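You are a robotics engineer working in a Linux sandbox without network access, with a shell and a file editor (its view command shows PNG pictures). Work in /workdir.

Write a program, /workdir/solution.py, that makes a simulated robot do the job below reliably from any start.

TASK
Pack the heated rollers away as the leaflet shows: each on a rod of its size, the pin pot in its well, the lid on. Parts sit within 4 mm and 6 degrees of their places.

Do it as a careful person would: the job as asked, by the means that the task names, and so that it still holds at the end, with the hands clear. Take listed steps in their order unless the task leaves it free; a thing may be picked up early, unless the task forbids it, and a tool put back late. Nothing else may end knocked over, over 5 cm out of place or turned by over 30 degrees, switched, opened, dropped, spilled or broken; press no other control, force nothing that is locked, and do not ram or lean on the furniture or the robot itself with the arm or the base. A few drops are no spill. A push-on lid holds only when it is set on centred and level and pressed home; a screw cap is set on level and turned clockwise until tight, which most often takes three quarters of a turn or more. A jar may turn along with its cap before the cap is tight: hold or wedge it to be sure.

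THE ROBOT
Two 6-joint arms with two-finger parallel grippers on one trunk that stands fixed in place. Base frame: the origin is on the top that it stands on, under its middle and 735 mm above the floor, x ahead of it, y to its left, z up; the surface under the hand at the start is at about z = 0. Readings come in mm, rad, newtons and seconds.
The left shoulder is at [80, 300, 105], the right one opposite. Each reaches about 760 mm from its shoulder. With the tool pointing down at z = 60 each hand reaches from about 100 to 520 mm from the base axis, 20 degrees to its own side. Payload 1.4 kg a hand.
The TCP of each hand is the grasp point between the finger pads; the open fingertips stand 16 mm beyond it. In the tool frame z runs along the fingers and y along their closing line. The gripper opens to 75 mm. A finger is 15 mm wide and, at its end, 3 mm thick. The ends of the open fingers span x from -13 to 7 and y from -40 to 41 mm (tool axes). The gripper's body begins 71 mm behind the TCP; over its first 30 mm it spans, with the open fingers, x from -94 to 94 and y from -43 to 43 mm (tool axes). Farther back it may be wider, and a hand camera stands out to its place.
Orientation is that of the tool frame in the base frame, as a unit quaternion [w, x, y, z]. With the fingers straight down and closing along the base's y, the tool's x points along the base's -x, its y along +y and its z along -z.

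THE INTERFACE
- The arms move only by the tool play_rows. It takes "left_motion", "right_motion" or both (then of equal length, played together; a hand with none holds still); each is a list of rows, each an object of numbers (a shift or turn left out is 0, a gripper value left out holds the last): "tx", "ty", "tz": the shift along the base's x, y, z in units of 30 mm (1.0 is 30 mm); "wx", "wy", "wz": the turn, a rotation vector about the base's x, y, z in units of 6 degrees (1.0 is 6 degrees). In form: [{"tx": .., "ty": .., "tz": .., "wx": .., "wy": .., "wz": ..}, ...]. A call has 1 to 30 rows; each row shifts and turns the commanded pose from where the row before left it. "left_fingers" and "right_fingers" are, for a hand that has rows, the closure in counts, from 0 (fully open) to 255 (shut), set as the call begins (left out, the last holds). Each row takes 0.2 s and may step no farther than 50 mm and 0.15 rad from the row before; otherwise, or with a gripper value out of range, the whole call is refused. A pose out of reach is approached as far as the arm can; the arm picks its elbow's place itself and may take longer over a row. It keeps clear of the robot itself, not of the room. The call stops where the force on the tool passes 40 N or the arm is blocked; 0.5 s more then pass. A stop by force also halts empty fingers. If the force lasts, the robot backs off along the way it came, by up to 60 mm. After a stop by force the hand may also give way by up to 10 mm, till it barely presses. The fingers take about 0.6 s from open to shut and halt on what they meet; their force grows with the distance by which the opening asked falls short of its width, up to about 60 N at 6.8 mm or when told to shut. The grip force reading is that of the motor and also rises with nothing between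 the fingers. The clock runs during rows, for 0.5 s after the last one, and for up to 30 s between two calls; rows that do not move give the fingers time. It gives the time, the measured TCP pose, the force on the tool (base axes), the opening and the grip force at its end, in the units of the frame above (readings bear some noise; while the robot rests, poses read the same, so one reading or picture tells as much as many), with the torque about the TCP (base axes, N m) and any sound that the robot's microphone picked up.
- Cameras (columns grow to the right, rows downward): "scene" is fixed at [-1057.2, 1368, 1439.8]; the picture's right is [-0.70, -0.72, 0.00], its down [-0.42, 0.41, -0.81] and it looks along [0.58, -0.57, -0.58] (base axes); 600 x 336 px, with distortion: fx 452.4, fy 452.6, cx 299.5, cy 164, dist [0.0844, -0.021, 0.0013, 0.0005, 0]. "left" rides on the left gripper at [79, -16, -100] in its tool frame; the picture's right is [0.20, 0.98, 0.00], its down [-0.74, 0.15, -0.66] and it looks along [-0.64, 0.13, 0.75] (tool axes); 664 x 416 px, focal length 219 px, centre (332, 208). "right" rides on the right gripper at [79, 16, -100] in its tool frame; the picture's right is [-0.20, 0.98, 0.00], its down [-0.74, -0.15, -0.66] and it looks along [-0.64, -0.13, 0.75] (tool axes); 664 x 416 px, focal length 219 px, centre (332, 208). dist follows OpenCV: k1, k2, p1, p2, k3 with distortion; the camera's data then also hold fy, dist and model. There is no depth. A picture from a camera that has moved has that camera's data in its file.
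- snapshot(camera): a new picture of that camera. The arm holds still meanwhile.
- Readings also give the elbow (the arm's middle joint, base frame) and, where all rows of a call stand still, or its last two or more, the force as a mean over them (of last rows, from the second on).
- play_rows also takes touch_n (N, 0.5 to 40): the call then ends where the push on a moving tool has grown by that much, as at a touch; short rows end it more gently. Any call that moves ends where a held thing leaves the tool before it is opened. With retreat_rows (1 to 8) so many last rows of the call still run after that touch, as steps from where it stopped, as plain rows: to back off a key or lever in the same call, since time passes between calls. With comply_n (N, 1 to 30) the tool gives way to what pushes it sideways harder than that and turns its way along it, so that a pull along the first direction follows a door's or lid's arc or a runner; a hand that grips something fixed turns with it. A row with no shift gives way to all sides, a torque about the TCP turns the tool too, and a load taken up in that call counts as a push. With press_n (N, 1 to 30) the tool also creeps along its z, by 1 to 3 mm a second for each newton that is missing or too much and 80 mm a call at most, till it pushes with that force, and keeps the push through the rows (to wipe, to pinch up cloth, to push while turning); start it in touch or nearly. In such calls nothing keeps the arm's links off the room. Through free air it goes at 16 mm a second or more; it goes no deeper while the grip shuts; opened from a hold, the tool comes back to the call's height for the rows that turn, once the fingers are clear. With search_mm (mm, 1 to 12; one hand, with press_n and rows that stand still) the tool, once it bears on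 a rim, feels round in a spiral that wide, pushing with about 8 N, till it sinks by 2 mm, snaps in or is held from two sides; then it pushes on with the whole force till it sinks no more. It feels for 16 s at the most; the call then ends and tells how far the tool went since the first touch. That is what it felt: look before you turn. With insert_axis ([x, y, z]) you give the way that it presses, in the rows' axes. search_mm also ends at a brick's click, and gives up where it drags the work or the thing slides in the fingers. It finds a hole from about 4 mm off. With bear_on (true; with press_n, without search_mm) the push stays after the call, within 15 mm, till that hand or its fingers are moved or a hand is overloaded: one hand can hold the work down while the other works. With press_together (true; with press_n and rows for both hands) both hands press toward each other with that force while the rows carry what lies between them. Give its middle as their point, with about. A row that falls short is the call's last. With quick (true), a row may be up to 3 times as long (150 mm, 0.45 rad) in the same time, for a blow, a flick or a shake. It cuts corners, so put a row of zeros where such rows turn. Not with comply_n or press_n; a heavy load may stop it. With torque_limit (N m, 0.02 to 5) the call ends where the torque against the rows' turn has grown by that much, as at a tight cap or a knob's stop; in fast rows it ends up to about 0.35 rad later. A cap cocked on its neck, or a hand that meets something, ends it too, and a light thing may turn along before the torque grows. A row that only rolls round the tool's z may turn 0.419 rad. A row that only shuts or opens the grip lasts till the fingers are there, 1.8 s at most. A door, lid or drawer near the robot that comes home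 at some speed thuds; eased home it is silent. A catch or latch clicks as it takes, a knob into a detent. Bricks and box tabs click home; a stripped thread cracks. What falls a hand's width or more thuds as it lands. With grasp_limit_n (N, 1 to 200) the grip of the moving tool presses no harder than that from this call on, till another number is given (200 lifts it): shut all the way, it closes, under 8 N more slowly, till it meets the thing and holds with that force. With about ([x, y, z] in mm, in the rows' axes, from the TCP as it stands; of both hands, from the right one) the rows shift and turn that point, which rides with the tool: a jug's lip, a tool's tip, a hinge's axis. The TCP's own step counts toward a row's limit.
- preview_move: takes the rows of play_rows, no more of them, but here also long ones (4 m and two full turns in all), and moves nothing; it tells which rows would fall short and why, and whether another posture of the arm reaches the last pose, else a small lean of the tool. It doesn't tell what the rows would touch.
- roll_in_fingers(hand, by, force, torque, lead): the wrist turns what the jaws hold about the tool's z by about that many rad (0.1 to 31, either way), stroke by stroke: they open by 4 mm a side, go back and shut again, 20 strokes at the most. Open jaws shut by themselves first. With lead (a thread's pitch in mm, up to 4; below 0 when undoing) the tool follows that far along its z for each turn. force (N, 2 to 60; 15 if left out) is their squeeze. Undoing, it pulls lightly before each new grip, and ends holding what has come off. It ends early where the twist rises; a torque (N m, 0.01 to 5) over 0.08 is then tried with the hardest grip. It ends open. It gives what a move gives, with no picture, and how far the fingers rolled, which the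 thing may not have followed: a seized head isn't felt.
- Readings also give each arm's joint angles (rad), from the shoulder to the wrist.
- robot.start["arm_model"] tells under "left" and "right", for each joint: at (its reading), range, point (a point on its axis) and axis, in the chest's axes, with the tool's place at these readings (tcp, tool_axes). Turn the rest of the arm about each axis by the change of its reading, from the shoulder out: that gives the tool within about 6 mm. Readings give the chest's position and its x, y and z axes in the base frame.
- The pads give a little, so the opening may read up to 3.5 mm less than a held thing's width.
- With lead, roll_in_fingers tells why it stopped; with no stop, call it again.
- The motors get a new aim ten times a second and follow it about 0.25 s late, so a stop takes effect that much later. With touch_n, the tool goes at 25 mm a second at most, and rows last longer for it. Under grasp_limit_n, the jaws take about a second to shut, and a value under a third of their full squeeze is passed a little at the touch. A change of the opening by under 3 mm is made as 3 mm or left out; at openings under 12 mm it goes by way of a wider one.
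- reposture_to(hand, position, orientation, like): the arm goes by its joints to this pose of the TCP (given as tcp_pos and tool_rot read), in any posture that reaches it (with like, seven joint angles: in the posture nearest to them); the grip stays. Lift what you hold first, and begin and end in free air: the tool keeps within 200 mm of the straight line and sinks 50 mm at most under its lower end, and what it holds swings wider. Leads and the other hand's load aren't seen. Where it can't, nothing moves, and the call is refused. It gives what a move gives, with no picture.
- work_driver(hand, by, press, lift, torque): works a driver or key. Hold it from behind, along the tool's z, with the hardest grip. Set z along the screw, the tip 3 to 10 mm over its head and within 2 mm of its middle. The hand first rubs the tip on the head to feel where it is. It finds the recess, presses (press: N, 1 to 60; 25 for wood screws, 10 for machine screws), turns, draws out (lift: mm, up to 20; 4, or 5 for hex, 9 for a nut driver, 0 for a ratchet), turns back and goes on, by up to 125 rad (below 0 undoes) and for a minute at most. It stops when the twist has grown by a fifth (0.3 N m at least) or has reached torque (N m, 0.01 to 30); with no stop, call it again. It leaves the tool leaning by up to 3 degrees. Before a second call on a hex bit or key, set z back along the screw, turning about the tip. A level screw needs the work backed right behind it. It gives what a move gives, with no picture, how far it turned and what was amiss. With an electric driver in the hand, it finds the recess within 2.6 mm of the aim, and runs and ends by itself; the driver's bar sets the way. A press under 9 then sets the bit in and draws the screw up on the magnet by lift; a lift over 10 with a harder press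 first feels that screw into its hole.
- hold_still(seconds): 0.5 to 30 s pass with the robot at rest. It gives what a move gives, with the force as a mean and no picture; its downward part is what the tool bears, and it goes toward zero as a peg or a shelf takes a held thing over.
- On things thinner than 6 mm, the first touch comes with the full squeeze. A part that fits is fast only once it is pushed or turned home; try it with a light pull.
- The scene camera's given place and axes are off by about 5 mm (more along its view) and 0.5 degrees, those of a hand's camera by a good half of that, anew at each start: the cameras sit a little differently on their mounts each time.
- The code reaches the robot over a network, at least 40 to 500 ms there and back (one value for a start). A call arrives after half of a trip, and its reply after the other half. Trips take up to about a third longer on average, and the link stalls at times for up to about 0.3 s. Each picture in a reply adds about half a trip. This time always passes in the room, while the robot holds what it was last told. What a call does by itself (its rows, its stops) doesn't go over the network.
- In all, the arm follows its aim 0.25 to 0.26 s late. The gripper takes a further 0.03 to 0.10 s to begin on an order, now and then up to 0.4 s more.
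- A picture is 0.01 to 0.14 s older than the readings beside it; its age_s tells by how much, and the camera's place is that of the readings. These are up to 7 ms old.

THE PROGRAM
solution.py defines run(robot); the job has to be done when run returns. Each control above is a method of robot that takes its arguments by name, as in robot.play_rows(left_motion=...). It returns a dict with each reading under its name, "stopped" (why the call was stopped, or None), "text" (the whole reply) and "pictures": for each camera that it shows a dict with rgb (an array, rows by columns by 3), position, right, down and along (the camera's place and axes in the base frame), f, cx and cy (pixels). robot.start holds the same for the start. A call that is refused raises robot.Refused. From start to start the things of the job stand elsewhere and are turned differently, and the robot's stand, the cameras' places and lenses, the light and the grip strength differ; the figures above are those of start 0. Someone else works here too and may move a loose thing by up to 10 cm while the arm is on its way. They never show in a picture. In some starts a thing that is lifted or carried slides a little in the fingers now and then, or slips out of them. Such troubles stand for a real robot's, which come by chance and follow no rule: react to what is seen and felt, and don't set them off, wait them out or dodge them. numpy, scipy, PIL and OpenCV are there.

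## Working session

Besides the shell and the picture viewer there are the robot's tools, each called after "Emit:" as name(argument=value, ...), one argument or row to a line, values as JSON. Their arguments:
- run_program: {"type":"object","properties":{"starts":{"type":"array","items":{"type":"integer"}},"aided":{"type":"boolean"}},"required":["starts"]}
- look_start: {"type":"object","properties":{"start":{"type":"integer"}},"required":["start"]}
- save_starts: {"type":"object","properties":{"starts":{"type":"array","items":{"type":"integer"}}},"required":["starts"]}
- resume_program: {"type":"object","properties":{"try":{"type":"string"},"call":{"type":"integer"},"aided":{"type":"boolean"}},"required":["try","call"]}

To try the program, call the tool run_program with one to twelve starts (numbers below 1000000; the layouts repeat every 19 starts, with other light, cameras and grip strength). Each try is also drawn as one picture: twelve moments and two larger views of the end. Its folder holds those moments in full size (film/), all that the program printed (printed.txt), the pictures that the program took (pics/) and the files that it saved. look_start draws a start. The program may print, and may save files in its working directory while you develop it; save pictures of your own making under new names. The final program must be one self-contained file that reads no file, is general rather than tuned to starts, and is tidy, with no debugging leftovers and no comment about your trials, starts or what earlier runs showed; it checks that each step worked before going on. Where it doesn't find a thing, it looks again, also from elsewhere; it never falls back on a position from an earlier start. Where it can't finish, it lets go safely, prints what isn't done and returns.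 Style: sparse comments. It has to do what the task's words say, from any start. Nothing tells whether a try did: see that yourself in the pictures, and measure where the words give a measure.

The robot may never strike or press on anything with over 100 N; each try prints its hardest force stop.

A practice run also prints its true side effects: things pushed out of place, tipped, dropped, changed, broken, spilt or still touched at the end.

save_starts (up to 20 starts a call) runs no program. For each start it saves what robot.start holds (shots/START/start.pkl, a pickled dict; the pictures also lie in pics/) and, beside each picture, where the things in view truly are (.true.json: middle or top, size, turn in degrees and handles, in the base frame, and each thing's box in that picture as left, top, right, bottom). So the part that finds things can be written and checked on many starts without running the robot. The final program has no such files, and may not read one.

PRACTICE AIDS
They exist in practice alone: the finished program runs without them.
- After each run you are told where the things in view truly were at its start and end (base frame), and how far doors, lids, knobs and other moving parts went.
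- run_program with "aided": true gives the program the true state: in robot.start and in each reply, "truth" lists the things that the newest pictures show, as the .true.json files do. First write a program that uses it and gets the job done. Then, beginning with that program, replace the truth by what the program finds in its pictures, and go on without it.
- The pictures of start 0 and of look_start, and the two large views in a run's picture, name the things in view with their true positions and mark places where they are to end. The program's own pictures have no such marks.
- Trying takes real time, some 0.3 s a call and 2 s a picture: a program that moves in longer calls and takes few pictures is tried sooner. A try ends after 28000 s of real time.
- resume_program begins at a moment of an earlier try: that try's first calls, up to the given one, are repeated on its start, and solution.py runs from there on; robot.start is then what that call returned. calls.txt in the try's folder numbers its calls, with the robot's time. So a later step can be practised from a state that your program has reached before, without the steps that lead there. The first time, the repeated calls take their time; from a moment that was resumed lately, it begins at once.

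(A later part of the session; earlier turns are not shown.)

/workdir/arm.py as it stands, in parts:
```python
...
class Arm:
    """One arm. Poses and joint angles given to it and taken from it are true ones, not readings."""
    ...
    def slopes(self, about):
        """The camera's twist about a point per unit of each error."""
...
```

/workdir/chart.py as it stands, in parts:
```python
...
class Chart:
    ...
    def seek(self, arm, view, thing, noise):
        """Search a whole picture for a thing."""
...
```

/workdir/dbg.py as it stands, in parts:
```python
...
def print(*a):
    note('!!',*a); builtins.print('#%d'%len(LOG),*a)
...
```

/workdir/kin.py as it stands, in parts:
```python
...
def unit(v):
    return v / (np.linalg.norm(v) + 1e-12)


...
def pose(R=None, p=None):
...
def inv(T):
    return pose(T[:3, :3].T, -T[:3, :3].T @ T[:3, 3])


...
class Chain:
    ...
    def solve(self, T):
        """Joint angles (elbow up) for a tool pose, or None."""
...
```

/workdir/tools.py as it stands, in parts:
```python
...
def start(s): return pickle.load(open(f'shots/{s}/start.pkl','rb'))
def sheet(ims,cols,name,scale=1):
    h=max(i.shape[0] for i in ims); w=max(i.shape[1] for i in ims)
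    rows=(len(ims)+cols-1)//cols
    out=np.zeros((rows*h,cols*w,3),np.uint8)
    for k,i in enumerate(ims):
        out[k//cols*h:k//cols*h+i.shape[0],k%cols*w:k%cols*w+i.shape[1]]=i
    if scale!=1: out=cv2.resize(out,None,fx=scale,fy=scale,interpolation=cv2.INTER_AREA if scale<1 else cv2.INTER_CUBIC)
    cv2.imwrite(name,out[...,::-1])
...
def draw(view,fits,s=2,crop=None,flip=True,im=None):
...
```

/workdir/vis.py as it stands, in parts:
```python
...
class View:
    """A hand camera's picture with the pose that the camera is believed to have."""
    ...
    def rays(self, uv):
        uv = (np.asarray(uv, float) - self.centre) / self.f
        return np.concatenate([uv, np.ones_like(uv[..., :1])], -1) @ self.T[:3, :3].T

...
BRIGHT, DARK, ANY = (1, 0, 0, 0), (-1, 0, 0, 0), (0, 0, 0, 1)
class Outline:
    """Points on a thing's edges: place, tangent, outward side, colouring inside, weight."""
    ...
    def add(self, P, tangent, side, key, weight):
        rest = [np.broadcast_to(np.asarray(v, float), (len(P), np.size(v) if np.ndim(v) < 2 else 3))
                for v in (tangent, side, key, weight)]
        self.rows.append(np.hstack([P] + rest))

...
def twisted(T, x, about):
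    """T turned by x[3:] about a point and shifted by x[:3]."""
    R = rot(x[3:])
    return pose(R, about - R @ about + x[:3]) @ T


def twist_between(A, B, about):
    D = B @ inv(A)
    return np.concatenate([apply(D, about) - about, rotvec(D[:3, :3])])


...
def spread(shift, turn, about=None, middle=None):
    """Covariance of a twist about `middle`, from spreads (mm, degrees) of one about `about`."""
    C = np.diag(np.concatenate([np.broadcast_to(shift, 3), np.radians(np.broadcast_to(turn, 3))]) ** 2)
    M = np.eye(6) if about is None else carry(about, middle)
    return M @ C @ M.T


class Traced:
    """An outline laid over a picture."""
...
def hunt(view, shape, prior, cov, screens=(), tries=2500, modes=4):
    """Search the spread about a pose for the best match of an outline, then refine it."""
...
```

View /workdir/v/a.png

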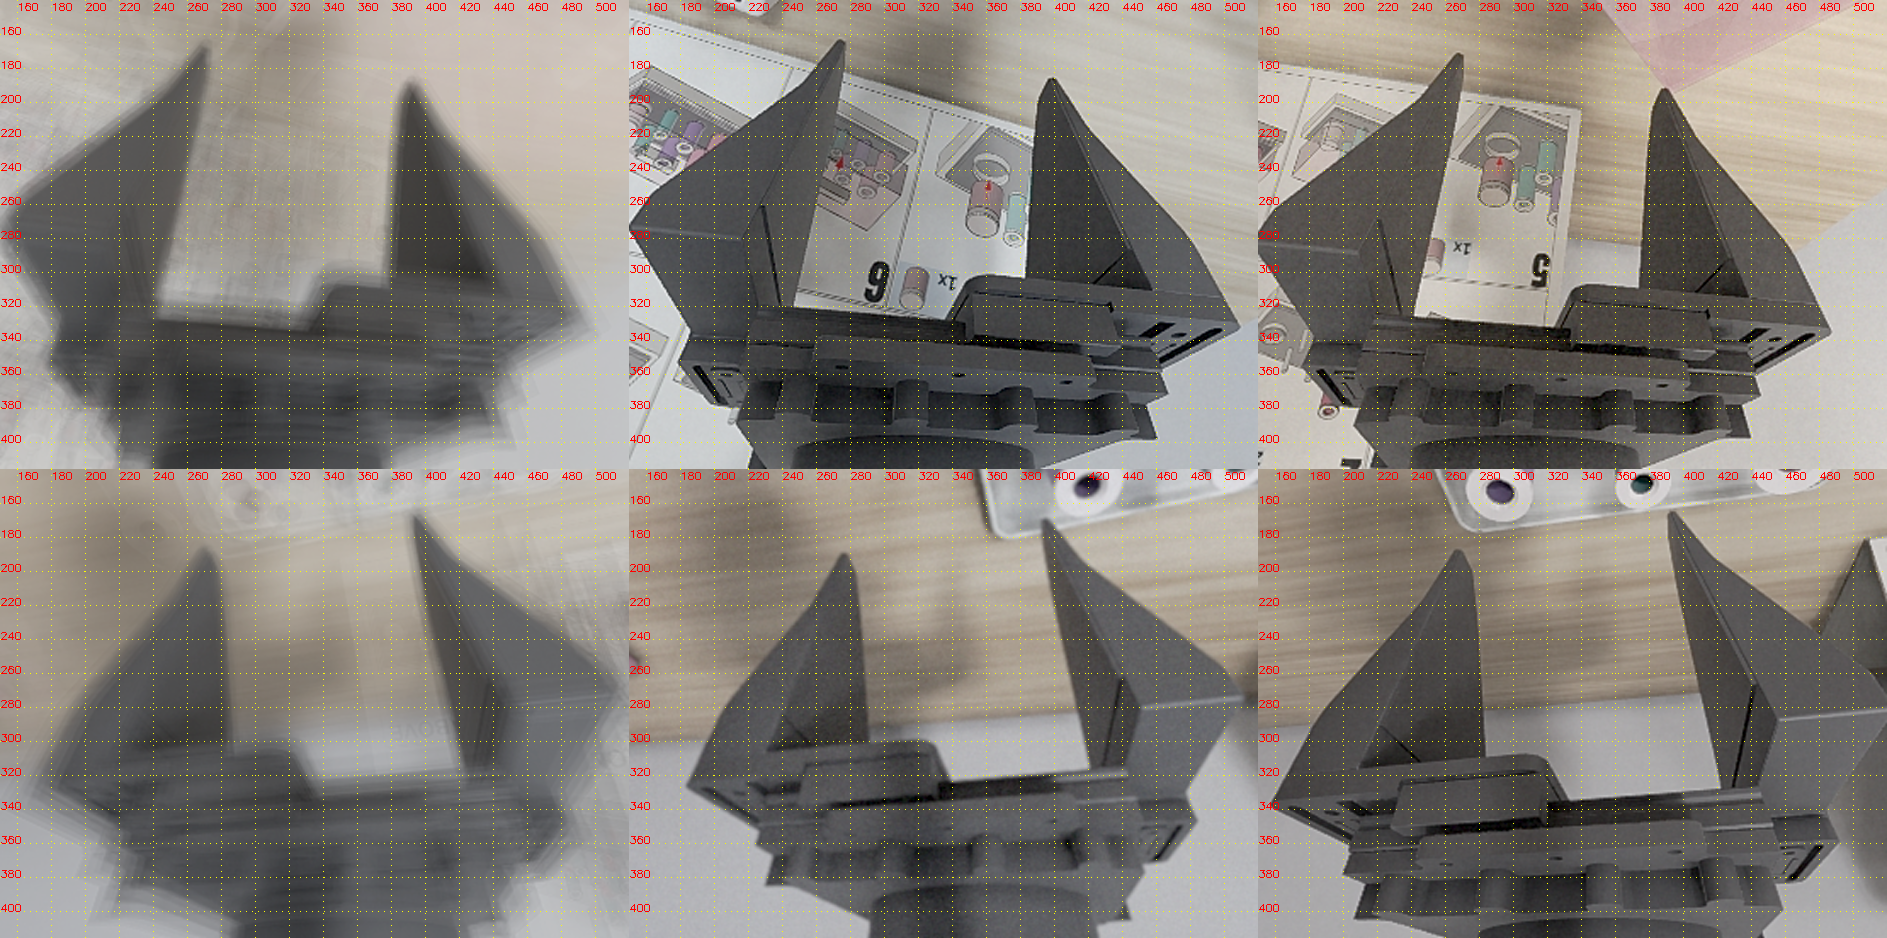

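```bash
cd /workdir && cat > geo4.py <<'EOF'
from tools import *
from job import *
np.set_printoptions(suppress=True,linewidth=200,precision=2)
items=[];B={}
for side in ('left','right'):
    bs=[]
    for s in range(19):
        st=start(s)
        class R: start=st
        bs.append(Arm(R,side).bracket)
    u,_,vt=np.linalg.svd(np.mean(bs,0)[:3,:3]);B[side]=pose(u@vt,np.mean(bs,0)[:3,3]);print(B[side][:3,3],np.std(bs,0)[:3,3])
V0=dict(a=[-6,0,10],b=[-42,0,-44],c=[7,3,11],d=[7,7,-17],e=[7,22,-52],f=[7,0,12],g=[-6,0,12],p=[0,0,-71])
G={k+'xyz'[i]:float(v[i]) for k,v in V0.items() for i in range(3)}
def mk(side):
    m=1 if side=='right' else -1
    def shape(eye,G,full=False):
        o=Outline();P=lambda k:np.array([G[k+c] for c in 'xyz'])
        def ln(a,b,side,n,t0=0,t1=1):
            t=t0+(t1-t0)*(np.arange(n)+.5)/n;o.add(a+np.outer(t,b-a),unit(b-a),side,DARK,1.0)
        for s in (1,-1):
            Q=lambda k:(P(k)+[0,37.5,0])*[1,s,1]
            ln(Q('a'),Q('b'),[-1,-s,0],24,.08,.9);ln(Q('c'),Q('d'),[0,s,0],10,.1,.9);ln(Q('d'),Q('e'),[0,s,0],24,.05,.95)
            ln(Q('f'),Q('f')+[0,3*s,0],[0,0,1],3)
        ln(P('p')*[1,0,1]+[0,8*m,0],P('p')*[1,0,1]+[0,35*m,0],[0,0,1],20)
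        return np.vstack(o.rows)
    return shape
views=[]
for side in ('left','right'):
    for s in range(19):
        v=View(start(s)['pictures'][side],np.eye(4),B[side],75);v.blind[:]=False;views.append((v,side))
v=views[19][0];d=v.rays([380,324]);print('palm',v.eye+d*(-71-v.eye[2])/d[2]);G['px']=(v.eye+d*(-71-v.eye[2])/d[2])[0]
def cov(v): 
    C=spread(2.5,.4,v.eye,np.zeros(3));a=v.T[:3,2];C[:3,:3]+=np.outer(a,a)*9;return C
def fitall():
    out=[]
    for v,side in views:
        sh=mk(side);out.append(hunt(v,lambda e:sh(e,G),np.eye(4),cov(v)))
    return out
def step(items,free,iters,s0):
    for it in range(iters):
        sig=max(0.8,s0*0.75**it);n=len(free);A=np.eye(n)*0.3;b=np.zeros(n);keep=[]
        for v,T,prior,C,shape in items:
            full=shape(None,G);tr=Traced(v,lambda e:full,T,[]);tr.seek(int(2.5*sig+1))
            idx=[np.argmin(np.abs(full[:,:3]-p).sum(1)) for p in tr.local];J=tr.slopes(np.zeros(3));K=[]
            for k in free:
                g=dict(G);g[k]+=1e-4;K.append((J[:,:3]*(((shape(None,g)-full)[idx,:3]/1e-4)@T[:3,:3].T)).sum(1))
            K=np.array(K).T;p=tr.strength*np.exp(-.5*(tr.offset/sig)**2);tot=p.sum(1)+1e-9
            w=tr.weight*tot/(tot+.15);r=(p*tr.offset).sum(1)/tot
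            S=np.linalg.inv(C);away=twist_between(prior,T,np.zeros(3))
            Hpp=(J.T*w)@J+S;Hpg=(J.T*w)@K;bp=J.T@(w*r)-S@away;Hi=np.linalg.inv(Hpp)
            A+=(K.T*w)@K-Hpg.T@Hi@Hpg;b+=K.T@(w*r)-Hpg.T@Hi@bp
            keep.append((Hi,Hpg,bp,np.sqrt((w*r*r).sum()/w.sum())))
        d=np.linalg.solve(A,b)
        for k,x in zip(free,d): G[k]+=x
        for item,(Hi,Hpg,bp,_) in zip(items,keep): item[1]=twisted(item[1],Hi@(bp-Hpg@d),np.zeros(3))
    print({k:round(float(x),1) for k,x in G.items() if k[0]!='g'},'rms',np.mean([k[3] for k in keep]).round(3))
free=[k for k in G if k[0]!='g' and k not in('py','ay','by','fy','fx')]
for s0 in (4,3,1.5):
    F=fitall();print(np.array([f.score for f in F]))
    step([[v,f.T,np.eye(4),cov(v),mk(side)] for (v,side),f in zip(views,F)],free,14,s0)
F=fitall();print(np.array([f.score for f in F]))
E=np.array([twist_between(v.T,inv(f.T)@v.T,v.eye) for (v,_),f in zip(views,F)]);E[:,3:]*=57.3
print(E.mean(0),E.std(0));print(E[[1,6,20,25]])
sheet([draw(views[k][0],[F[k]],2,(760,500),False) for k in (1,6,10,20,25,30)],3,'v/a.png',.8)
EOF
time python geo4.py
```

```text
[  78.58  -16.16 -100.57] [0.84 0.93 0.18]
[  78.66   16.12 -100.3 ] [0.48 0.55 0.16]
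palm [  0.59  16.25 -71.  ]
[0.67 0.65 0.65 0.65 0.66 0.62 0.68 0.66 0.67 0.7  0.66 0.67 0.67 0.69 0.67 0.66 0.6  0.69 0.65 0.6  0.69 0.68 0.69 0.65 0.67 0.65 0.61 0.59 0.66 0.68 0.56 0.6  0.61 0.55 0.68 0.69 0.63 0.6 ]
{'ax': -10.1, 'ay': 0.0, 'az': 12.7, 'bx': -46.3, 'by': 0.0, 'bz': -41.1, 'cx': 6.1, 'cy': 2.8, 'cz': 11.0, 'dx': 7.9, 'dy': 5.9, 'dz': -14.3, 'ex': 9.4, 'ey': 20.3, 'ez': -52.7, 'fx': 7.0, 'fy': 0.0, 'fz': 12.4, 'px': 6.0, 'py': 0.0, 'pz': -72.7} rms 0.276
[0.92 0.89 0.87 0.89 0.91 0.85 0.94 0.89 0.92 0.92 0.89 0.92 0.91 0.91 0.92 0.91 0.84 0.93 0.9  0.83 0.9  0.91 0.9  0.88 0.91 0.87 0.85 0.83 0.87 0.92 0.78 0.85 0.84 0.78 0.91 0.89 0.83 0.83]
{'ax': -10.1, 'ay': 0.0, 'az': 12.7, 'bx': -46.3, 'by': 0.0, 'bz': -41.1, 'cx': 6.1, 'cy': 2.8, 'cz': 11.0, 'dx': 7.9, 'dy': 5.9, 'dz': -14.3, 'ex': 9.4, 'ey': 20.3, 'ez': -52.8, 'fx': 7.0, 'fy': 0.0, 'fz': 12.4, 'px': 6.1, 'py': 0.0, 'pz': -72.7} rms 0.276
[0.92 0.89 0.87 0.89 0.91 0.85 0.94 0.89 0.92 0.92 0.89 0.92 0.91 0.91 0.92 0.91 0.84 0.93 0.9  0.83 0.9  0.91 0.9  0.88 0.91 0.87 0.85 0.83 0.87 0.92 0.78 0.84 0.84 0.78 0.91 0.89 0.83 0.83]
{'ax': -10.1, 'ay': 0.0, 'az': 12.7, 'bx': -46.3, 'by': 0.0, 'bz': -41.1, 'cx': 6.1, 'cy': 2.8, 'cz': 11.0, 'dx': 7.9, 'dy': 5.9, 'dz': -14.3, 'ex': 9.4, 'ey': 20.3, 'ez': -52.8, 'fx': 7.0, 'fy': 0.0, 'fz': 12.4, 'px': 6.1, 'py': 0.0, 'pz': -72.7} rms 0.276
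[0.92 0.89 0.87 0.89 0.91 0.85 0.94 0.89 0.92 0.92 0.89 0.92 0.91 0.91 0.92 0.91 0.84 0.93 0.9  0.83 0.9  0.91 0.9  0.88 0.91 0.87 0.85 0.83 0.87 0.92 0.78 0.84 0.84 0.78 0.91 0.89 0.83 0.83]
[-0.    0.12  0.04  0.05 -0.01  0.01] [2.22 1.2  2.22 0.37 0.13 0.21]
[[-2.74 -1.83  1.51  0.57  0.02 -0.06]
 [ 3.57  0.92  0.65  0.23  0.11 -0.14]
 [ 4.04 -1.02 -2.54 -0.16  0.06  0.22]
 [-2.14  0.86  3.29 -0.22 -0.21  0.24]]
real	0m22.723s
user	0m21.281s
sys	0m1.651s
```

View /workdir/v/a.png

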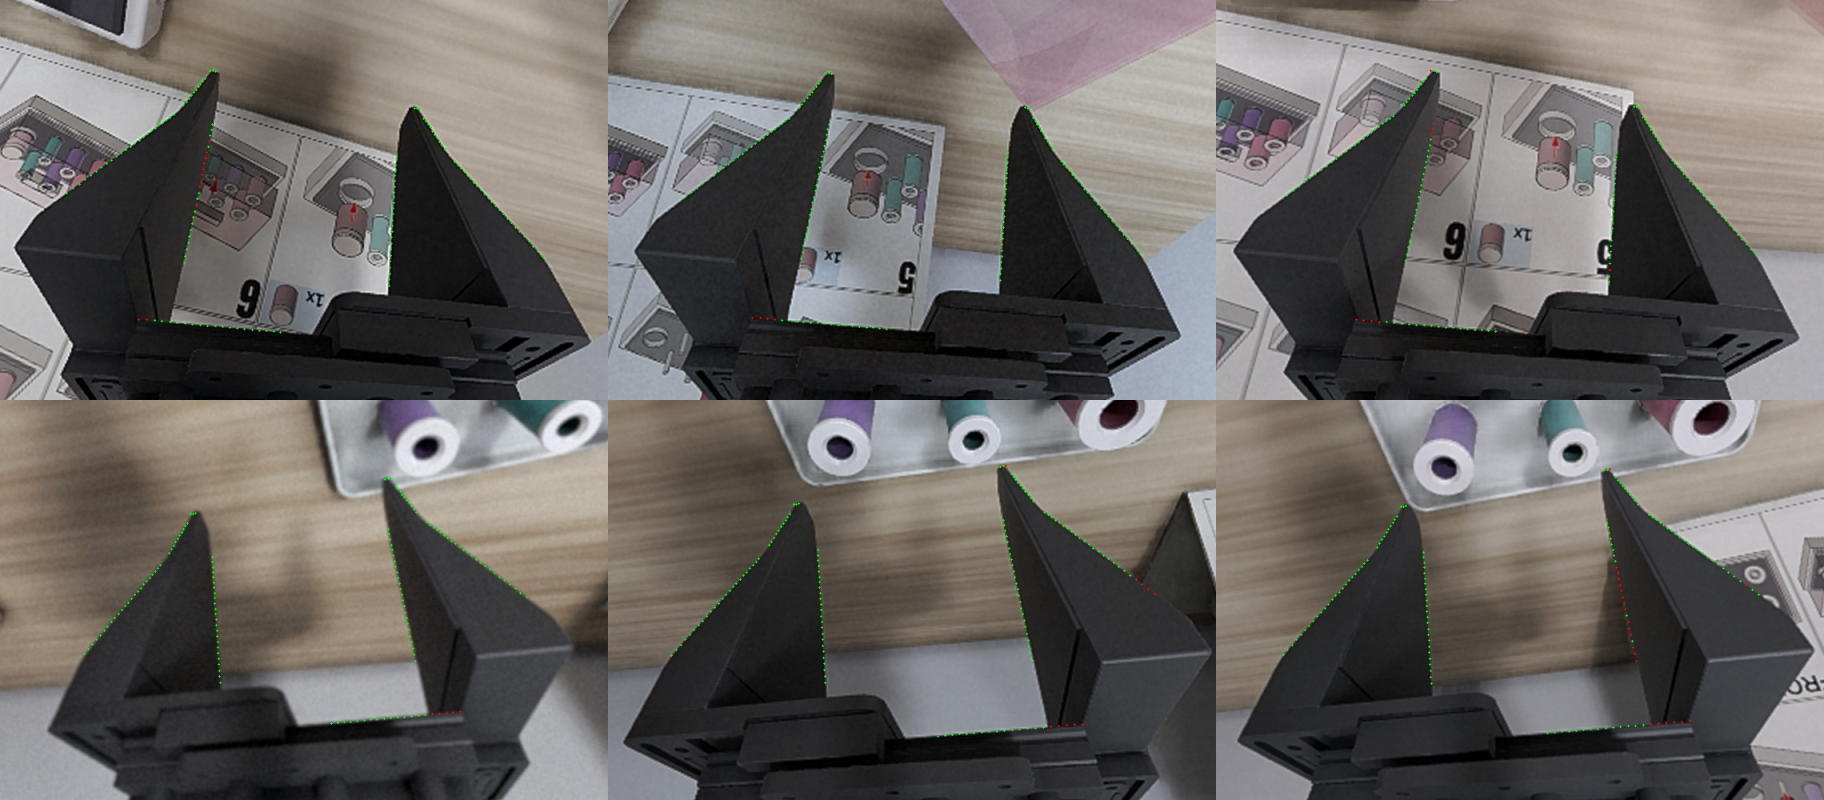

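```bash
cd /workdir && wc -l kin.py vis.py things.py arm.py chart.py plan.py job.py dbg.py && cat build.sh && cat kin.py
```

```text
  197 kin.py
  286 vis.py
  220 things.py
  141 arm.py
  244 chart.py
  278 plan.py
  297 job.py
   55 dbg.py
 1718 total
#!/bin/bash
cd /workdir
{ cat kin.py; for f in vis things arm chart plan job; do sed '1,/^#--/d' $f.py | sed '1i\\'; done; [ "$1" = dev ] && cat dbg.py; } > solution.py
python -c "import ast;ast.parse(open('/workdir/solution.py').read())"; wc -l solution.py
import math
from collections import namedtuple

import cv2
import numpy as np
from scipy.sparse.csgraph import dijkstra
from scipy.spatial.transform import Rotation

UP = np.array([0.0, 0.0, 1.0])


def unit(v):
    return v / (np.linalg.norm(v) + 1e-12)


def cross(a, b):
    return np.array([a[1] * b[2] - a[2] * b[1], a[2] * b[0] - a[0] * b[2], a[0] * b[1] - a[1] * b[0]])


def rot(v):
    return cv2.Rodrigues(np.asarray(v, float))[0]


def rotvec(R):
    return Rotation.from_matrix(R).as_rotvec()


def wrap(a):
    return (a + math.pi) % (2 * math.pi) - math.pi


def pose(R=None, p=None):
    T = np.eye(4)
    if R is not None:
        T[:3, :3] = R
    if p is not None:
        T[:3, 3] = p
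    return T


def inv(T):
    return pose(T[:3, :3].T, -T[:3, :3].T @ T[:3, 3])


def apply(T, P):
    return np.asarray(P, float) @ T[:3, :3].T + T[:3, 3]


def shifted(T, d):
    return pose(T[:3, :3], T[:3, 3] + np.asarray(d, float))


def blend(A, B, s):
    turn = rotvec(B[:3, :3] @ A[:3, :3].T)
    return pose(rot(turn * s) @ A[:3, :3], A[:3, 3] + s * (B[:3, 3] - A[:3, 3]))


def gap(A, B):
    return np.linalg.norm(A[:3, 3] - B[:3, 3]), np.linalg.norm(rotvec(A[:3, :3] @ B[:3, :3].T))


def tool_pose(p, heading, lean):
    """Fingers down, leaning by `lean` toward `heading`; the camera is on the far side from it."""
    return pose(rot([0, 0, heading]) @ rot([0, -lean, 0]) @ np.diag([-1.0, 1.0, -1.0]), p)


def grid(*axes):
    return np.stack(np.meshgrid(*axes), -1).reshape(-1, len(axes)).astype(float)


def frame(hx, hy, heights, n=7):
    """Points along the sides of level rectangles."""
    t = (np.arange(n) + 0.5) / n * 2 - 1
    return np.vstack([grid(t * hx, [-hy, hy], heights), grid([-hx, hx], t * hy, heights)])


def rings(radius, heights, n=8):
    a, z = grid(np.arange(n) * 2 * math.pi / n, heights).T
    return np.stack([radius * np.cos(a), radius * np.sin(a), z], 1)


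Solid = namedtuple('Solid', 'T half round')


def box(middle, half, R=None):
    return Solid(pose(R, middle), np.array(half, float), False)


def drum(middle, radius, half):
    return Solid(pose(None, middle), np.array([radius, radius, half], float), True)


def placed(T, solids):
    return [solid._replace(T=T @ solid.T) for solid in solids]


def hidden(eye, P, solids):
    """Which of the points P lie behind one of the solids, seen from the eye."""
    out = np.zeros(len(P), bool)
    end = 1 - 0.8 / np.linalg.norm(P - eye, axis=1)
    for T, half, is_round in solids:
        o, d = (eye - T[:3, 3]) @ T[:3, :3], (P - eye) @ T[:3, :3] + 1e-9
        near, far = (-np.sign(d) * half - o) / d, (np.sign(d) * half - o) / d
        near, far = np.maximum(near.max(1), 0), np.minimum(far.min(1), end)
        if is_round:
            a, b = (d[:, :2] ** 2).sum(1), d[:, :2] @ o[:2]
            root = np.sqrt(np.maximum(b * b - a * (o[:2] @ o[:2] - half[0] ** 2), 0))
            near, far = np.maximum(near, (-b - root) / a), np.minimum(far, (-b + root) / a)
        out |= near < far
    return out


class Room:
    """Solids above the table top, to keep clear of."""

    def __init__(self, solids):
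        back = np.array([inv(solid.T) for solid in solids])
        self.turn, self.shift = back[:, :3, :3].transpose(0, 2, 1), back[:, None, :3, 3]
        self.half = np.array([solid.half for solid in solids])[:, None]
        self.round = np.array([solid.round for solid in solids])

    def distance(self, P):
        local = np.abs(P @ self.turn + self.shift)
        local[self.round, :, 0] = np.hypot(local[self.round, :, 0], local[self.round, :, 1])
        local[self.round, :, 1] = 0
        d = local - self.half
        return (np.sqrt((np.maximum(d, 0) ** 2).sum(-1)) + np.minimum(d.max(-1), 0)).min(0)


class Chain:
    """Kinematics of one arm: base yaw, three pitch joints, wrist yaw and roll."""
    LIVE = [0, 1, 3, 4, 5, 6]

    def __init__(self, model, chest):
        self.at = np.array(model['at'])[self.LIVE]
        self.range = np.array(model['range'])[self.LIVE]
        self.point = apply(chest, np.array(model['point'])[self.LIVE])
        self.axis = np.array([unit(chest[:3, :3] @ a) for a in np.array(model['axis'])[self.LIVE]])
        u, _, vt = np.linalg.svd(np.array(model['tool_axes']).T)
        self.home = chest @ pose(u @ vt, model['tcp'])
        P, A = self.point, self.axis
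        self.base = P[0]
        self.heading = math.atan2(-A[1][0], A[1][1])
        out = np.array([math.cos(self.heading), math.sin(self.heading), 0.0])
        wrist = P[5] + A[5] * ((P[4] - P[5]) @ A[5])
        self.wrist = apply(inv(self.home), wrist)
        flat = [complex((p - self.base) @ out, p[2]) for p in (P[1], P[2], P[3], wrist)]
        self.shoulder = flat[0]
        self.links = np.diff(flat)
        self.yaw_axis = complex(A[4] @ out, A[4][2])

    def frames(self, q):
        T, out = np.eye(4), []
        for p, a, d in zip(self.point, self.axis, q - self.at):
            R = rot(a * d)
            T = T @ pose(R, p - R @ p)
            out.append(T)
        return out

    def forward(self, q):
        return self.frames(q)[-1] @ self.home

    def solve(self, T):
        """Joint angles (elbow up) for a tool pose, or None."""
        w = apply(T, self.wrist)
        heading = math.atan2(w[1] - self.base[1], w[0] - self.base[0])
        R = rot([0, 0, self.heading - heading]) @ T[:3, :3] @ self.home[:3, :3].T
        pitch_axis, yaw_axis, roll_axis = self.axis[3:]
        z = R @ roll_axis
        a = unit(cross(pitch_axis, z)) * np.sign(cross(pitch_axis, roll_axis) @ yaw_axis)
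        pitch = math.atan2(cross(yaw_axis, a) @ pitch_axis, yaw_axis @ a)
        R = rot(-pitch * pitch_axis) @ R
        z = R @ roll_axis
        yaw = math.atan2(cross(roll_axis, z) @ yaw_axis, roll_axis @ z)
        y = rot(-yaw * yaw_axis) @ R @ yaw_axis
        roll = math.atan2(cross(yaw_axis, y) @ roll_axis, yaw_axis @ y)
        d = complex(math.hypot(*(w - self.base)[:2]), w[2]) - self.shoulder - self.links[2] * np.exp(-1j * pitch)
        l1, l2 = abs(self.links[0]), abs(self.links[1])
        c = (l1 * l1 + abs(d) ** 2 - l2 * l2) / (2 * l1 * abs(d))
        if abs(c) >= 1:
            return None
        upper = l1 * d / abs(d) * np.exp(1j * math.acos(c))
        s1 = -np.angle(upper / self.links[0])
        s2 = -np.angle((d - upper) / self.links[1])
        turn = wrap(heading - self.heading) * self.axis[0][2]
        return self.at + np.array([turn, s1, s2 - s1, pitch - s2, yaw, roll])

    def slack(self, q):
        """Least distance (rad) of a posture from the joints' ends and from a stretched elbow."""
        if q is None:
            return -1.0
        bend = q[2] - self.at[2] - np.angle(self.links[1] / self.links[0])
        return min((q - self.range[:, 0]).min(), (self.range[:, 1] - q).min(), (bend - 0.2) * 0.6)


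def quat_pose(q, p):
    return pose(Rotation.from_quat([q[1], q[2], q[3], q[0]]).as_matrix(), p)
```

```bash
cd /workdir && cat vis.py
```

```text
from kin import *
from collections import namedtuple
#--

# ---------------------------------------------------------------- pictures

# Corners of a finger in the tool frame; y counts outward from its pad.
FINGER = np.array([[7, 0, 11], [7, 3, 11], [-6, 0, 9], [-6, 3, 9], [7, 7, -17], [7, 22, -52],
                   [7, 24, -72], [7, 0, -72], [-42, 0, -44], [-60, 0, -72], [-60, 24, -72]], float)
PALM = np.array([[x, y, z] for x in (8, -94) for y in (-48, 48) for z in (-61, -100)], float)

class View:
    """A hand camera's picture with the pose that the camera is believed to have."""

    def __init__(self, picture, tool, mount, width):
        self.f, self.centre = picture['f'], np.array([picture['cx'], picture['cy']]) - 0.5
        self.maps = {}
        self.place(tool, mount)
        rgb = np.asarray(picture['rgb'], np.float32)
        hand = np.zeros(rgb.shape[:2], np.uint8)
        for hull in [PALM] + [(FINGER + [0, width / 2, 0]) * [1, s, 1] for s in (1, -1)]:
            corners = self.pixels(apply(tool, hull))
            cv2.fillConvexPoly(hand, cv2.convexHull(np.round(corners).astype(np.int32)), 1)
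        self.blind = cv2.dilate(hand, cv2.getStructuringElement(cv2.MORPH_ELLIPSE, (9, 9))) > 0
        # The grey gripper gives the colour cast, the rest of the picture the exposure.
        grey = cv2.blur(rgb, (5, 5))[cv2.erode(hand, np.ones((9, 9))) > 0]
        grey = grey[grey[:, 1] <= np.percentile(grey[:, 1], 70)].mean(0)
        gain = grey[1] / grey * [1, 1, 1.05] * 0.74 / np.percentile(rgb[..., 1][~self.blind], 90)
        self.rgb = (rgb * gain.astype(np.float32)).clip(0, 1)
        self.smooth = cv2.GaussianBlur(cv2.cvtColor(self.rgb, cv2.COLOR_RGB2Lab), (0, 0), 0.7)
        self.hues = np.dstack([self.smooth[..., 0], self.smooth[..., 1:] * 70 / (self.smooth[..., :1] + 16)])

    def place(self, tool, mount):
        self.tool, self.T = tool, tool @ mount
        self.eye, self.back = self.T[:3, 3], inv(self.T)

    def pixels(self, P):
        c = apply(self.back, P)
        return c[..., :2] / np.maximum(c[..., 2:], 1.0) * self.f + self.centre

    def rays(self, uv):
        uv = (np.asarray(uv, float) - self.centre) / self.f
        return np.concatenate([uv, np.ones_like(uv[..., :1])], -1) @ self.T[:3, :3].T

    def on_plane(self, uv, z):
        d = self.rays(uv)
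        return self.eye + d * ((z - self.eye[2]) / np.minimum(d[..., 2:], -1e-3))

    def shows(self, uv, border=3):
        h, w = self.blind.shape
        u, v = np.moveaxis(np.round(uv).astype(int), -1, 0)
        inside = (u >= border) & (u < w - border) & (v >= border) & (v < h - border)
        return inside & ~self.blind[v.clip(0, h - 1), u.clip(0, w - 1)]

    def covered(self, solid):
        """The pixels that a solid covers."""
        around = rings(1, [-1, 1], 12) if solid.round else grid([-1, 1], [-1, 1], [-1, 1])
        P = apply(solid.T, around * (solid.half + 1))
        mask = np.zeros(self.blind.shape, np.uint8)
        if apply(self.back, P)[:, 2].max() > 20:
            cv2.fillConvexPoly(mask, cv2.convexHull(self.pixels(P).clip(-3e4, 3e4).astype(np.int32)), 1)
        return mask > 0

    def sample(self, uv):
        uv = uv.astype(np.float32)
        return cv2.remap(self.smooth, uv[..., 0], uv[..., 1], cv2.INTER_LINEAR, borderMode=cv2.BORDER_REPLICATE)

    def edge_map(self, key, sector):
        """How near each (half-size) pixel is to an edge of this colouring that faces this way."""
        if (key, sector) not in self.maps:
            if 'slope' not in self.maps:
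                small = cv2.resize(self.smooth, None, fx=0.5, fy=0.5, interpolation=cv2.INTER_AREA)
                self.maps['slope'] = [cv2.Sobel(small, -1, *d, scale=-1 / 12) for d in ((1, 0), (0, 1))]
            gx, gy = self.maps['slope']
            c, s = math.cos(sector * math.pi / 6), math.sin(sector * math.pi / 6)
            across = response(gx * c + gy * s, np.array(key, np.float32))
            along = np.linalg.norm(gy * c - gx * s, axis=-1)
            m = saturate(across - along).astype(np.float32)
            m[self.blind[::2, ::2]] = 0
            self.maps[key, sector] = cv2.GaussianBlur(cv2.dilate(m, np.ones((3, 3))), (0, 0), 1.2)
        return self.maps[key, sector]


def response(fall, key):
    """Strength of an edge: the fall of L, a, b across it, weighed by key; key[3] weighs any change."""
    return (fall * key[..., :3]).sum(-1) + key[..., 3] * np.sqrt((fall * fall).sum(-1))


def saturate(strength):
    strength = np.maximum(strength, 0) ** 2
    return strength / (strength + 4.0)


BRIGHT, DARK, ANY = (1, 0, 0, 0), (-1, 0, 0, 0), (0, 0, 0, 1)


class Outline:
    """Points on a thing's edges: place, tangent, outward side, colouring inside, weight."""

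    def __init__(self):
        self.rows = []

    def add(self, P, tangent, side, key, weight):
        rest = [np.broadcast_to(np.asarray(v, float), (len(P), np.size(v) if np.ndim(v) < 2 else 3))
                for v in (tangent, side, key, weight)]
        self.rows.append(np.hstack([P] + rest))

    def line(self, a, b, side, key, step=4.0, weight=1.0):
        a, b = np.asarray(a, float), np.asarray(b, float)
        n = max(2, int(np.linalg.norm(b - a) / step))
        self.add(a + np.outer((np.arange(n) + 0.5) / n, b - a), unit(b - a), side, key, weight)

    def circle(self, middle, radius, key, eye=None, part=0, sign=1, side=None, n=24, weight=1.0):
        """A level circle; part 1 keeps the arc that faces the eye, -1 the other one."""
        a = np.arange(n) * (2 * math.pi / n)
        out = np.stack([np.cos(a), np.sin(a), 0 * a], 1)
        if part:
            to_eye = (eye - middle) * [1, 1, 0]
            out = out[part * (out @ to_eye - radius) > 0.1 * np.linalg.norm(to_eye)]
        self.add(middle + radius * out, out[:, [1, 0, 2]] * [-1, 1, 0], sign * out if side is None else side, key, weight)

    def flanks(self, x, y, low, high, radius, key, eye, step=3.0, weight=1.0):
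        """The two contour lines of an upright cylinder."""
        far = math.hypot(eye[0] - x, eye[1] - y)
        if far > radius * 1.2:
            for s in (1, -1):
                a = math.atan2(eye[1] - y, eye[0] - x) + s * math.acos(radius / far)
                out = np.array([math.cos(a), math.sin(a), 0])
                self.line(radius * out + [x, y, low], radius * out + [x, y, high], out, key, step, weight)

    def box(self, half, low, high, key, eye, step=4.0, inset=3.0, weight=1.0):
        """The contour of an upright box."""
        sides = np.array([[1, 0, 0], [0, 1, 0], [-1, 0, 0], [0, -1, 0]], float)
        faces = [eye @ n > half[k % 2] for k, n in enumerate(sides)]
        for k, n in enumerate(sides):
            m, middle = sides[(k + 1) % 4], n * half[k % 2]
            reach, z = m * (half[1 - k % 2] - inset), UP * (low if faces[k] else high)
            self.line(middle - reach + z, middle + reach + z, -UP if faces[k] else n, key, step, weight)
            if faces[k] != faces[(k + 1) % 4] and high - low > 3 * inset:
                corner = middle + m * half[1 - k % 2]
                self.line(corner + UP * (low + inset), corner + UP * (high - inset), n + m, key, step, weight)

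    def table(self, eye, own=()):
        rows = np.vstack(self.rows)
        return rows[~hidden(eye, rows[:, :3], own)]


def twisted(T, x, about):
    """T turned by x[3:] about a point and shifted by x[:3]."""
    R = rot(x[3:])
    return pose(R, about - R @ about + x[:3]) @ T


def twist_between(A, B, about):
    D = B @ inv(A)
    return np.concatenate([apply(D, about) - about, rotvec(D[:3, :3])])


def carry(frm, to):
    """Turns a twist about one point into the same twist about another."""
    M = np.eye(6)
    x, y, z = to - frm
    M[:3, 3:] = [[0, z, -y], [-z, 0, x], [y, -x, 0]]
    return M


def spread(shift, turn, about=None, middle=None):
    """Covariance of a twist about `middle`, from spreads (mm, degrees) of one about `about`."""
    C = np.diag(np.concatenate([np.broadcast_to(shift, 3), np.radians(np.broadcast_to(turn, 3))]) ** 2)
    M = np.eye(6) if about is None else carry(about, middle)
    return M @ C @ M.T


class Traced:
    """An outline laid over a picture."""

    def __init__(self, view, shape, T, screens):
        rows = shape(apply(inv(T), view.eye))
        P = apply(T, rows[:, :3])
        uv = view.pixels(P)
        along = view.pixels(P + rows[:, 3:6] @ T[:3, :3].T * 0.1) - uv
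        side = view.pixels(P + rows[:, 6:9] @ T[:3, :3].T * 0.1) - uv
        normal = along[:, ::-1] * [1, -1] / (np.linalg.norm(along, axis=1, keepdims=True) + 1e-9)
        normal *= np.where((normal * side).sum(1) < 0, -1, 1)[:, None]
        keep = view.shows(uv) & (apply(view.back, P)[:, 2] > 25) & ~hidden(view.eye, P, screens)
        self.share = keep.mean() if len(keep) else 0.0
        self.view, self.local, self.P, self.uv, self.normal = view, rows[keep, :3], P[keep], uv[keep], normal[keep]
        self.key, self.weight = rows[keep, 9:13], rows[keep, 13]

    def seek(self, reach):
        """The three strongest edges along each point's normal: their offsets and strengths."""
        steps = np.arange(-reach - 2, reach + 3)
        line = self.view.sample(self.uv[:, None] + steps[:, None] * self.normal[:, None])
        r = response((line[:, :-2] - line[:, 2:]) / 2, self.key[:, None])
        before, at, after = r[:, :-2], r[:, 1:-1], r[:, 2:]
        peak = np.where((at > before) & (at >= after), at, 0)
        offset = steps[2:-2] + (0.5 * (before - after) / np.minimum(before - 2 * at + after, -1e-6)).clip(-1, 1)
        best = np.argsort(-peak, axis=1)[:, :3]
        peak = np.take_along_axis(peak, best, 1)
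        self.offset = np.take_along_axis(offset, best, 1)
        self.strength = saturate(peak) * np.sqrt(np.maximum(peak, 0) / np.maximum(peak[:, :1], 1e-6))

    def slopes(self, about):
        """How far each point moves along its normal (pixels) per unit of a twist."""
        view = self.view
        c = apply(view.back, self.P)
        g = np.hstack([self.normal, -(self.normal * c[:, :2]).sum(1, keepdims=True) / c[:, 2:]])
        g = (g * view.f / c[:, 2:]) @ view.T[:3, :3].T
        return np.hstack([g, np.cross(self.P - about, g)])

    def match(self):
        return (self.strength * np.exp(-0.5 * (self.offset / 1.2) ** 2)).max(1)


Fit = namedtuple('Fit', 'T cov info score mass traced')
NO_FIT = Fit(None, None, None, 0.0, 0.0, None)


def refine(view, shape, T, prior, cov, screens=(), blur=3.0):
    """Pull a pose onto the picture's edges; cov is the spread about `prior` (twist about its origin)."""
    about, stiff = prior[:3, 3], np.linalg.inv(cov)
    for sigma in [s for s in (5.0, 3.0, 2.0, 1.3) if s <= blur] + [0.9, 0.7]:
        traced = Traced(view, shape, T, screens)
        if len(traced.P) < 12:
            return NO_FIT
        traced.seek(int(2.5 * sigma + 1))
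        J, away, x = traced.slopes(about), twist_between(prior, T, about), np.zeros(6)
        for _ in range(5):
            p = traced.strength * np.exp(-0.5 * ((traced.offset - (J @ x)[:, None]) / sigma) ** 2)
            total = p.sum(1) + 1e-9
            w = traced.weight * total / (total + 0.15) / (4.0 * sigma * sigma)
            info = (J.T * w) @ J
            x = np.linalg.solve(info + stiff, J.T @ (w * (p * traced.offset).sum(1) / total) - stiff @ away)
        T = twisted(T, x, about)
    traced = Traced(view, shape, T, screens)
    if len(traced.P) < 12:
        return NO_FIT
    traced.seek(3)
    mass = traced.match() @ traced.weight
    M = carry(T[:3, 3], about)
    return Fit(T, np.linalg.inv(M.T @ (info + stiff) @ M), M.T @ info @ M, mass / traced.weight.sum(), mass, traced)


def hunt(view, shape, prior, cov, screens=(), tries=2500, modes=4):
    """Search the spread about a pose for the best match of an outline, then refine it."""
    traced = Traced(view, shape, prior, screens)
    if len(traced.P) < 12:
        return NO_FIT
    rng = np.random.default_rng(0)
    some = rng.permutation(len(traced.P))[:160]
    about, root = prior[:3, 3], np.linalg.cholesky(cov)
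    sectors = np.round(np.arctan2(*traced.normal[some, ::-1].T) * 6 / math.pi).astype(int) % 12
    kinds = [(tuple(key), sector) for key, sector in zip(traced.key[some], sectors)]
    layers = sorted(set(kinds))
    maps = np.stack([view.edge_map(*kind) for kind in layers])
    layer = np.array([layers.index(kind) for kind in kinds])
    weight = traced.weight[some] / traced.weight[some].sum()

    def rate(z):
        x = z @ root.T
        P = (traced.P[some] - about) @ Rotation.from_rotvec(x[:, 3:]).as_matrix().transpose(0, 2, 1)
        uv = view.pixels(P + about + x[:, None, :3])
        u, v = ((uv + 0.5) / 2).astype(int).transpose(2, 0, 1)
        inside = (u >= 0) & (u < maps.shape[2]) & (v >= 0) & (v < maps.shape[1])
        value = maps[layer, v.clip(0, maps.shape[1] - 1), u.clip(0, maps.shape[2] - 1)] * inside
        return value @ weight - 0.004 * (z * z).sum(1), uv

    z = rng.standard_normal((tries, 6)) * 1.15
    z[0] = 0
    for scale in (0.35, 0.15):
        best = z[np.argsort(-rate(z)[0])[:40]]
        z = np.vstack([best, np.repeat(best, 25, 0) + scale * rng.standard_normal((1000, 6))])
    value, uv = rate(z)
    picked = []
    for i in np.argsort(-value)[:500]:
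        if len(picked) < modes and all(np.abs(uv[i] - uv[j]).mean() > 2.5 for j in picked):
            picked.append(i)
    fits = [refine(view, shape, twisted(prior, root @ z[i], about), prior, cov, screens) for i in picked]
    return max(fits, key=lambda fit: merit(fit, prior, cov))


def merit(fit, prior, cov):
    if fit.T is None:
        return -np.inf
    x = twist_between(prior, fit.T, prior[:3, 3])
    return fit.score * fit.mass ** 0.25 * math.exp(-0.004 * x @ np.linalg.solve(cov, x))
```

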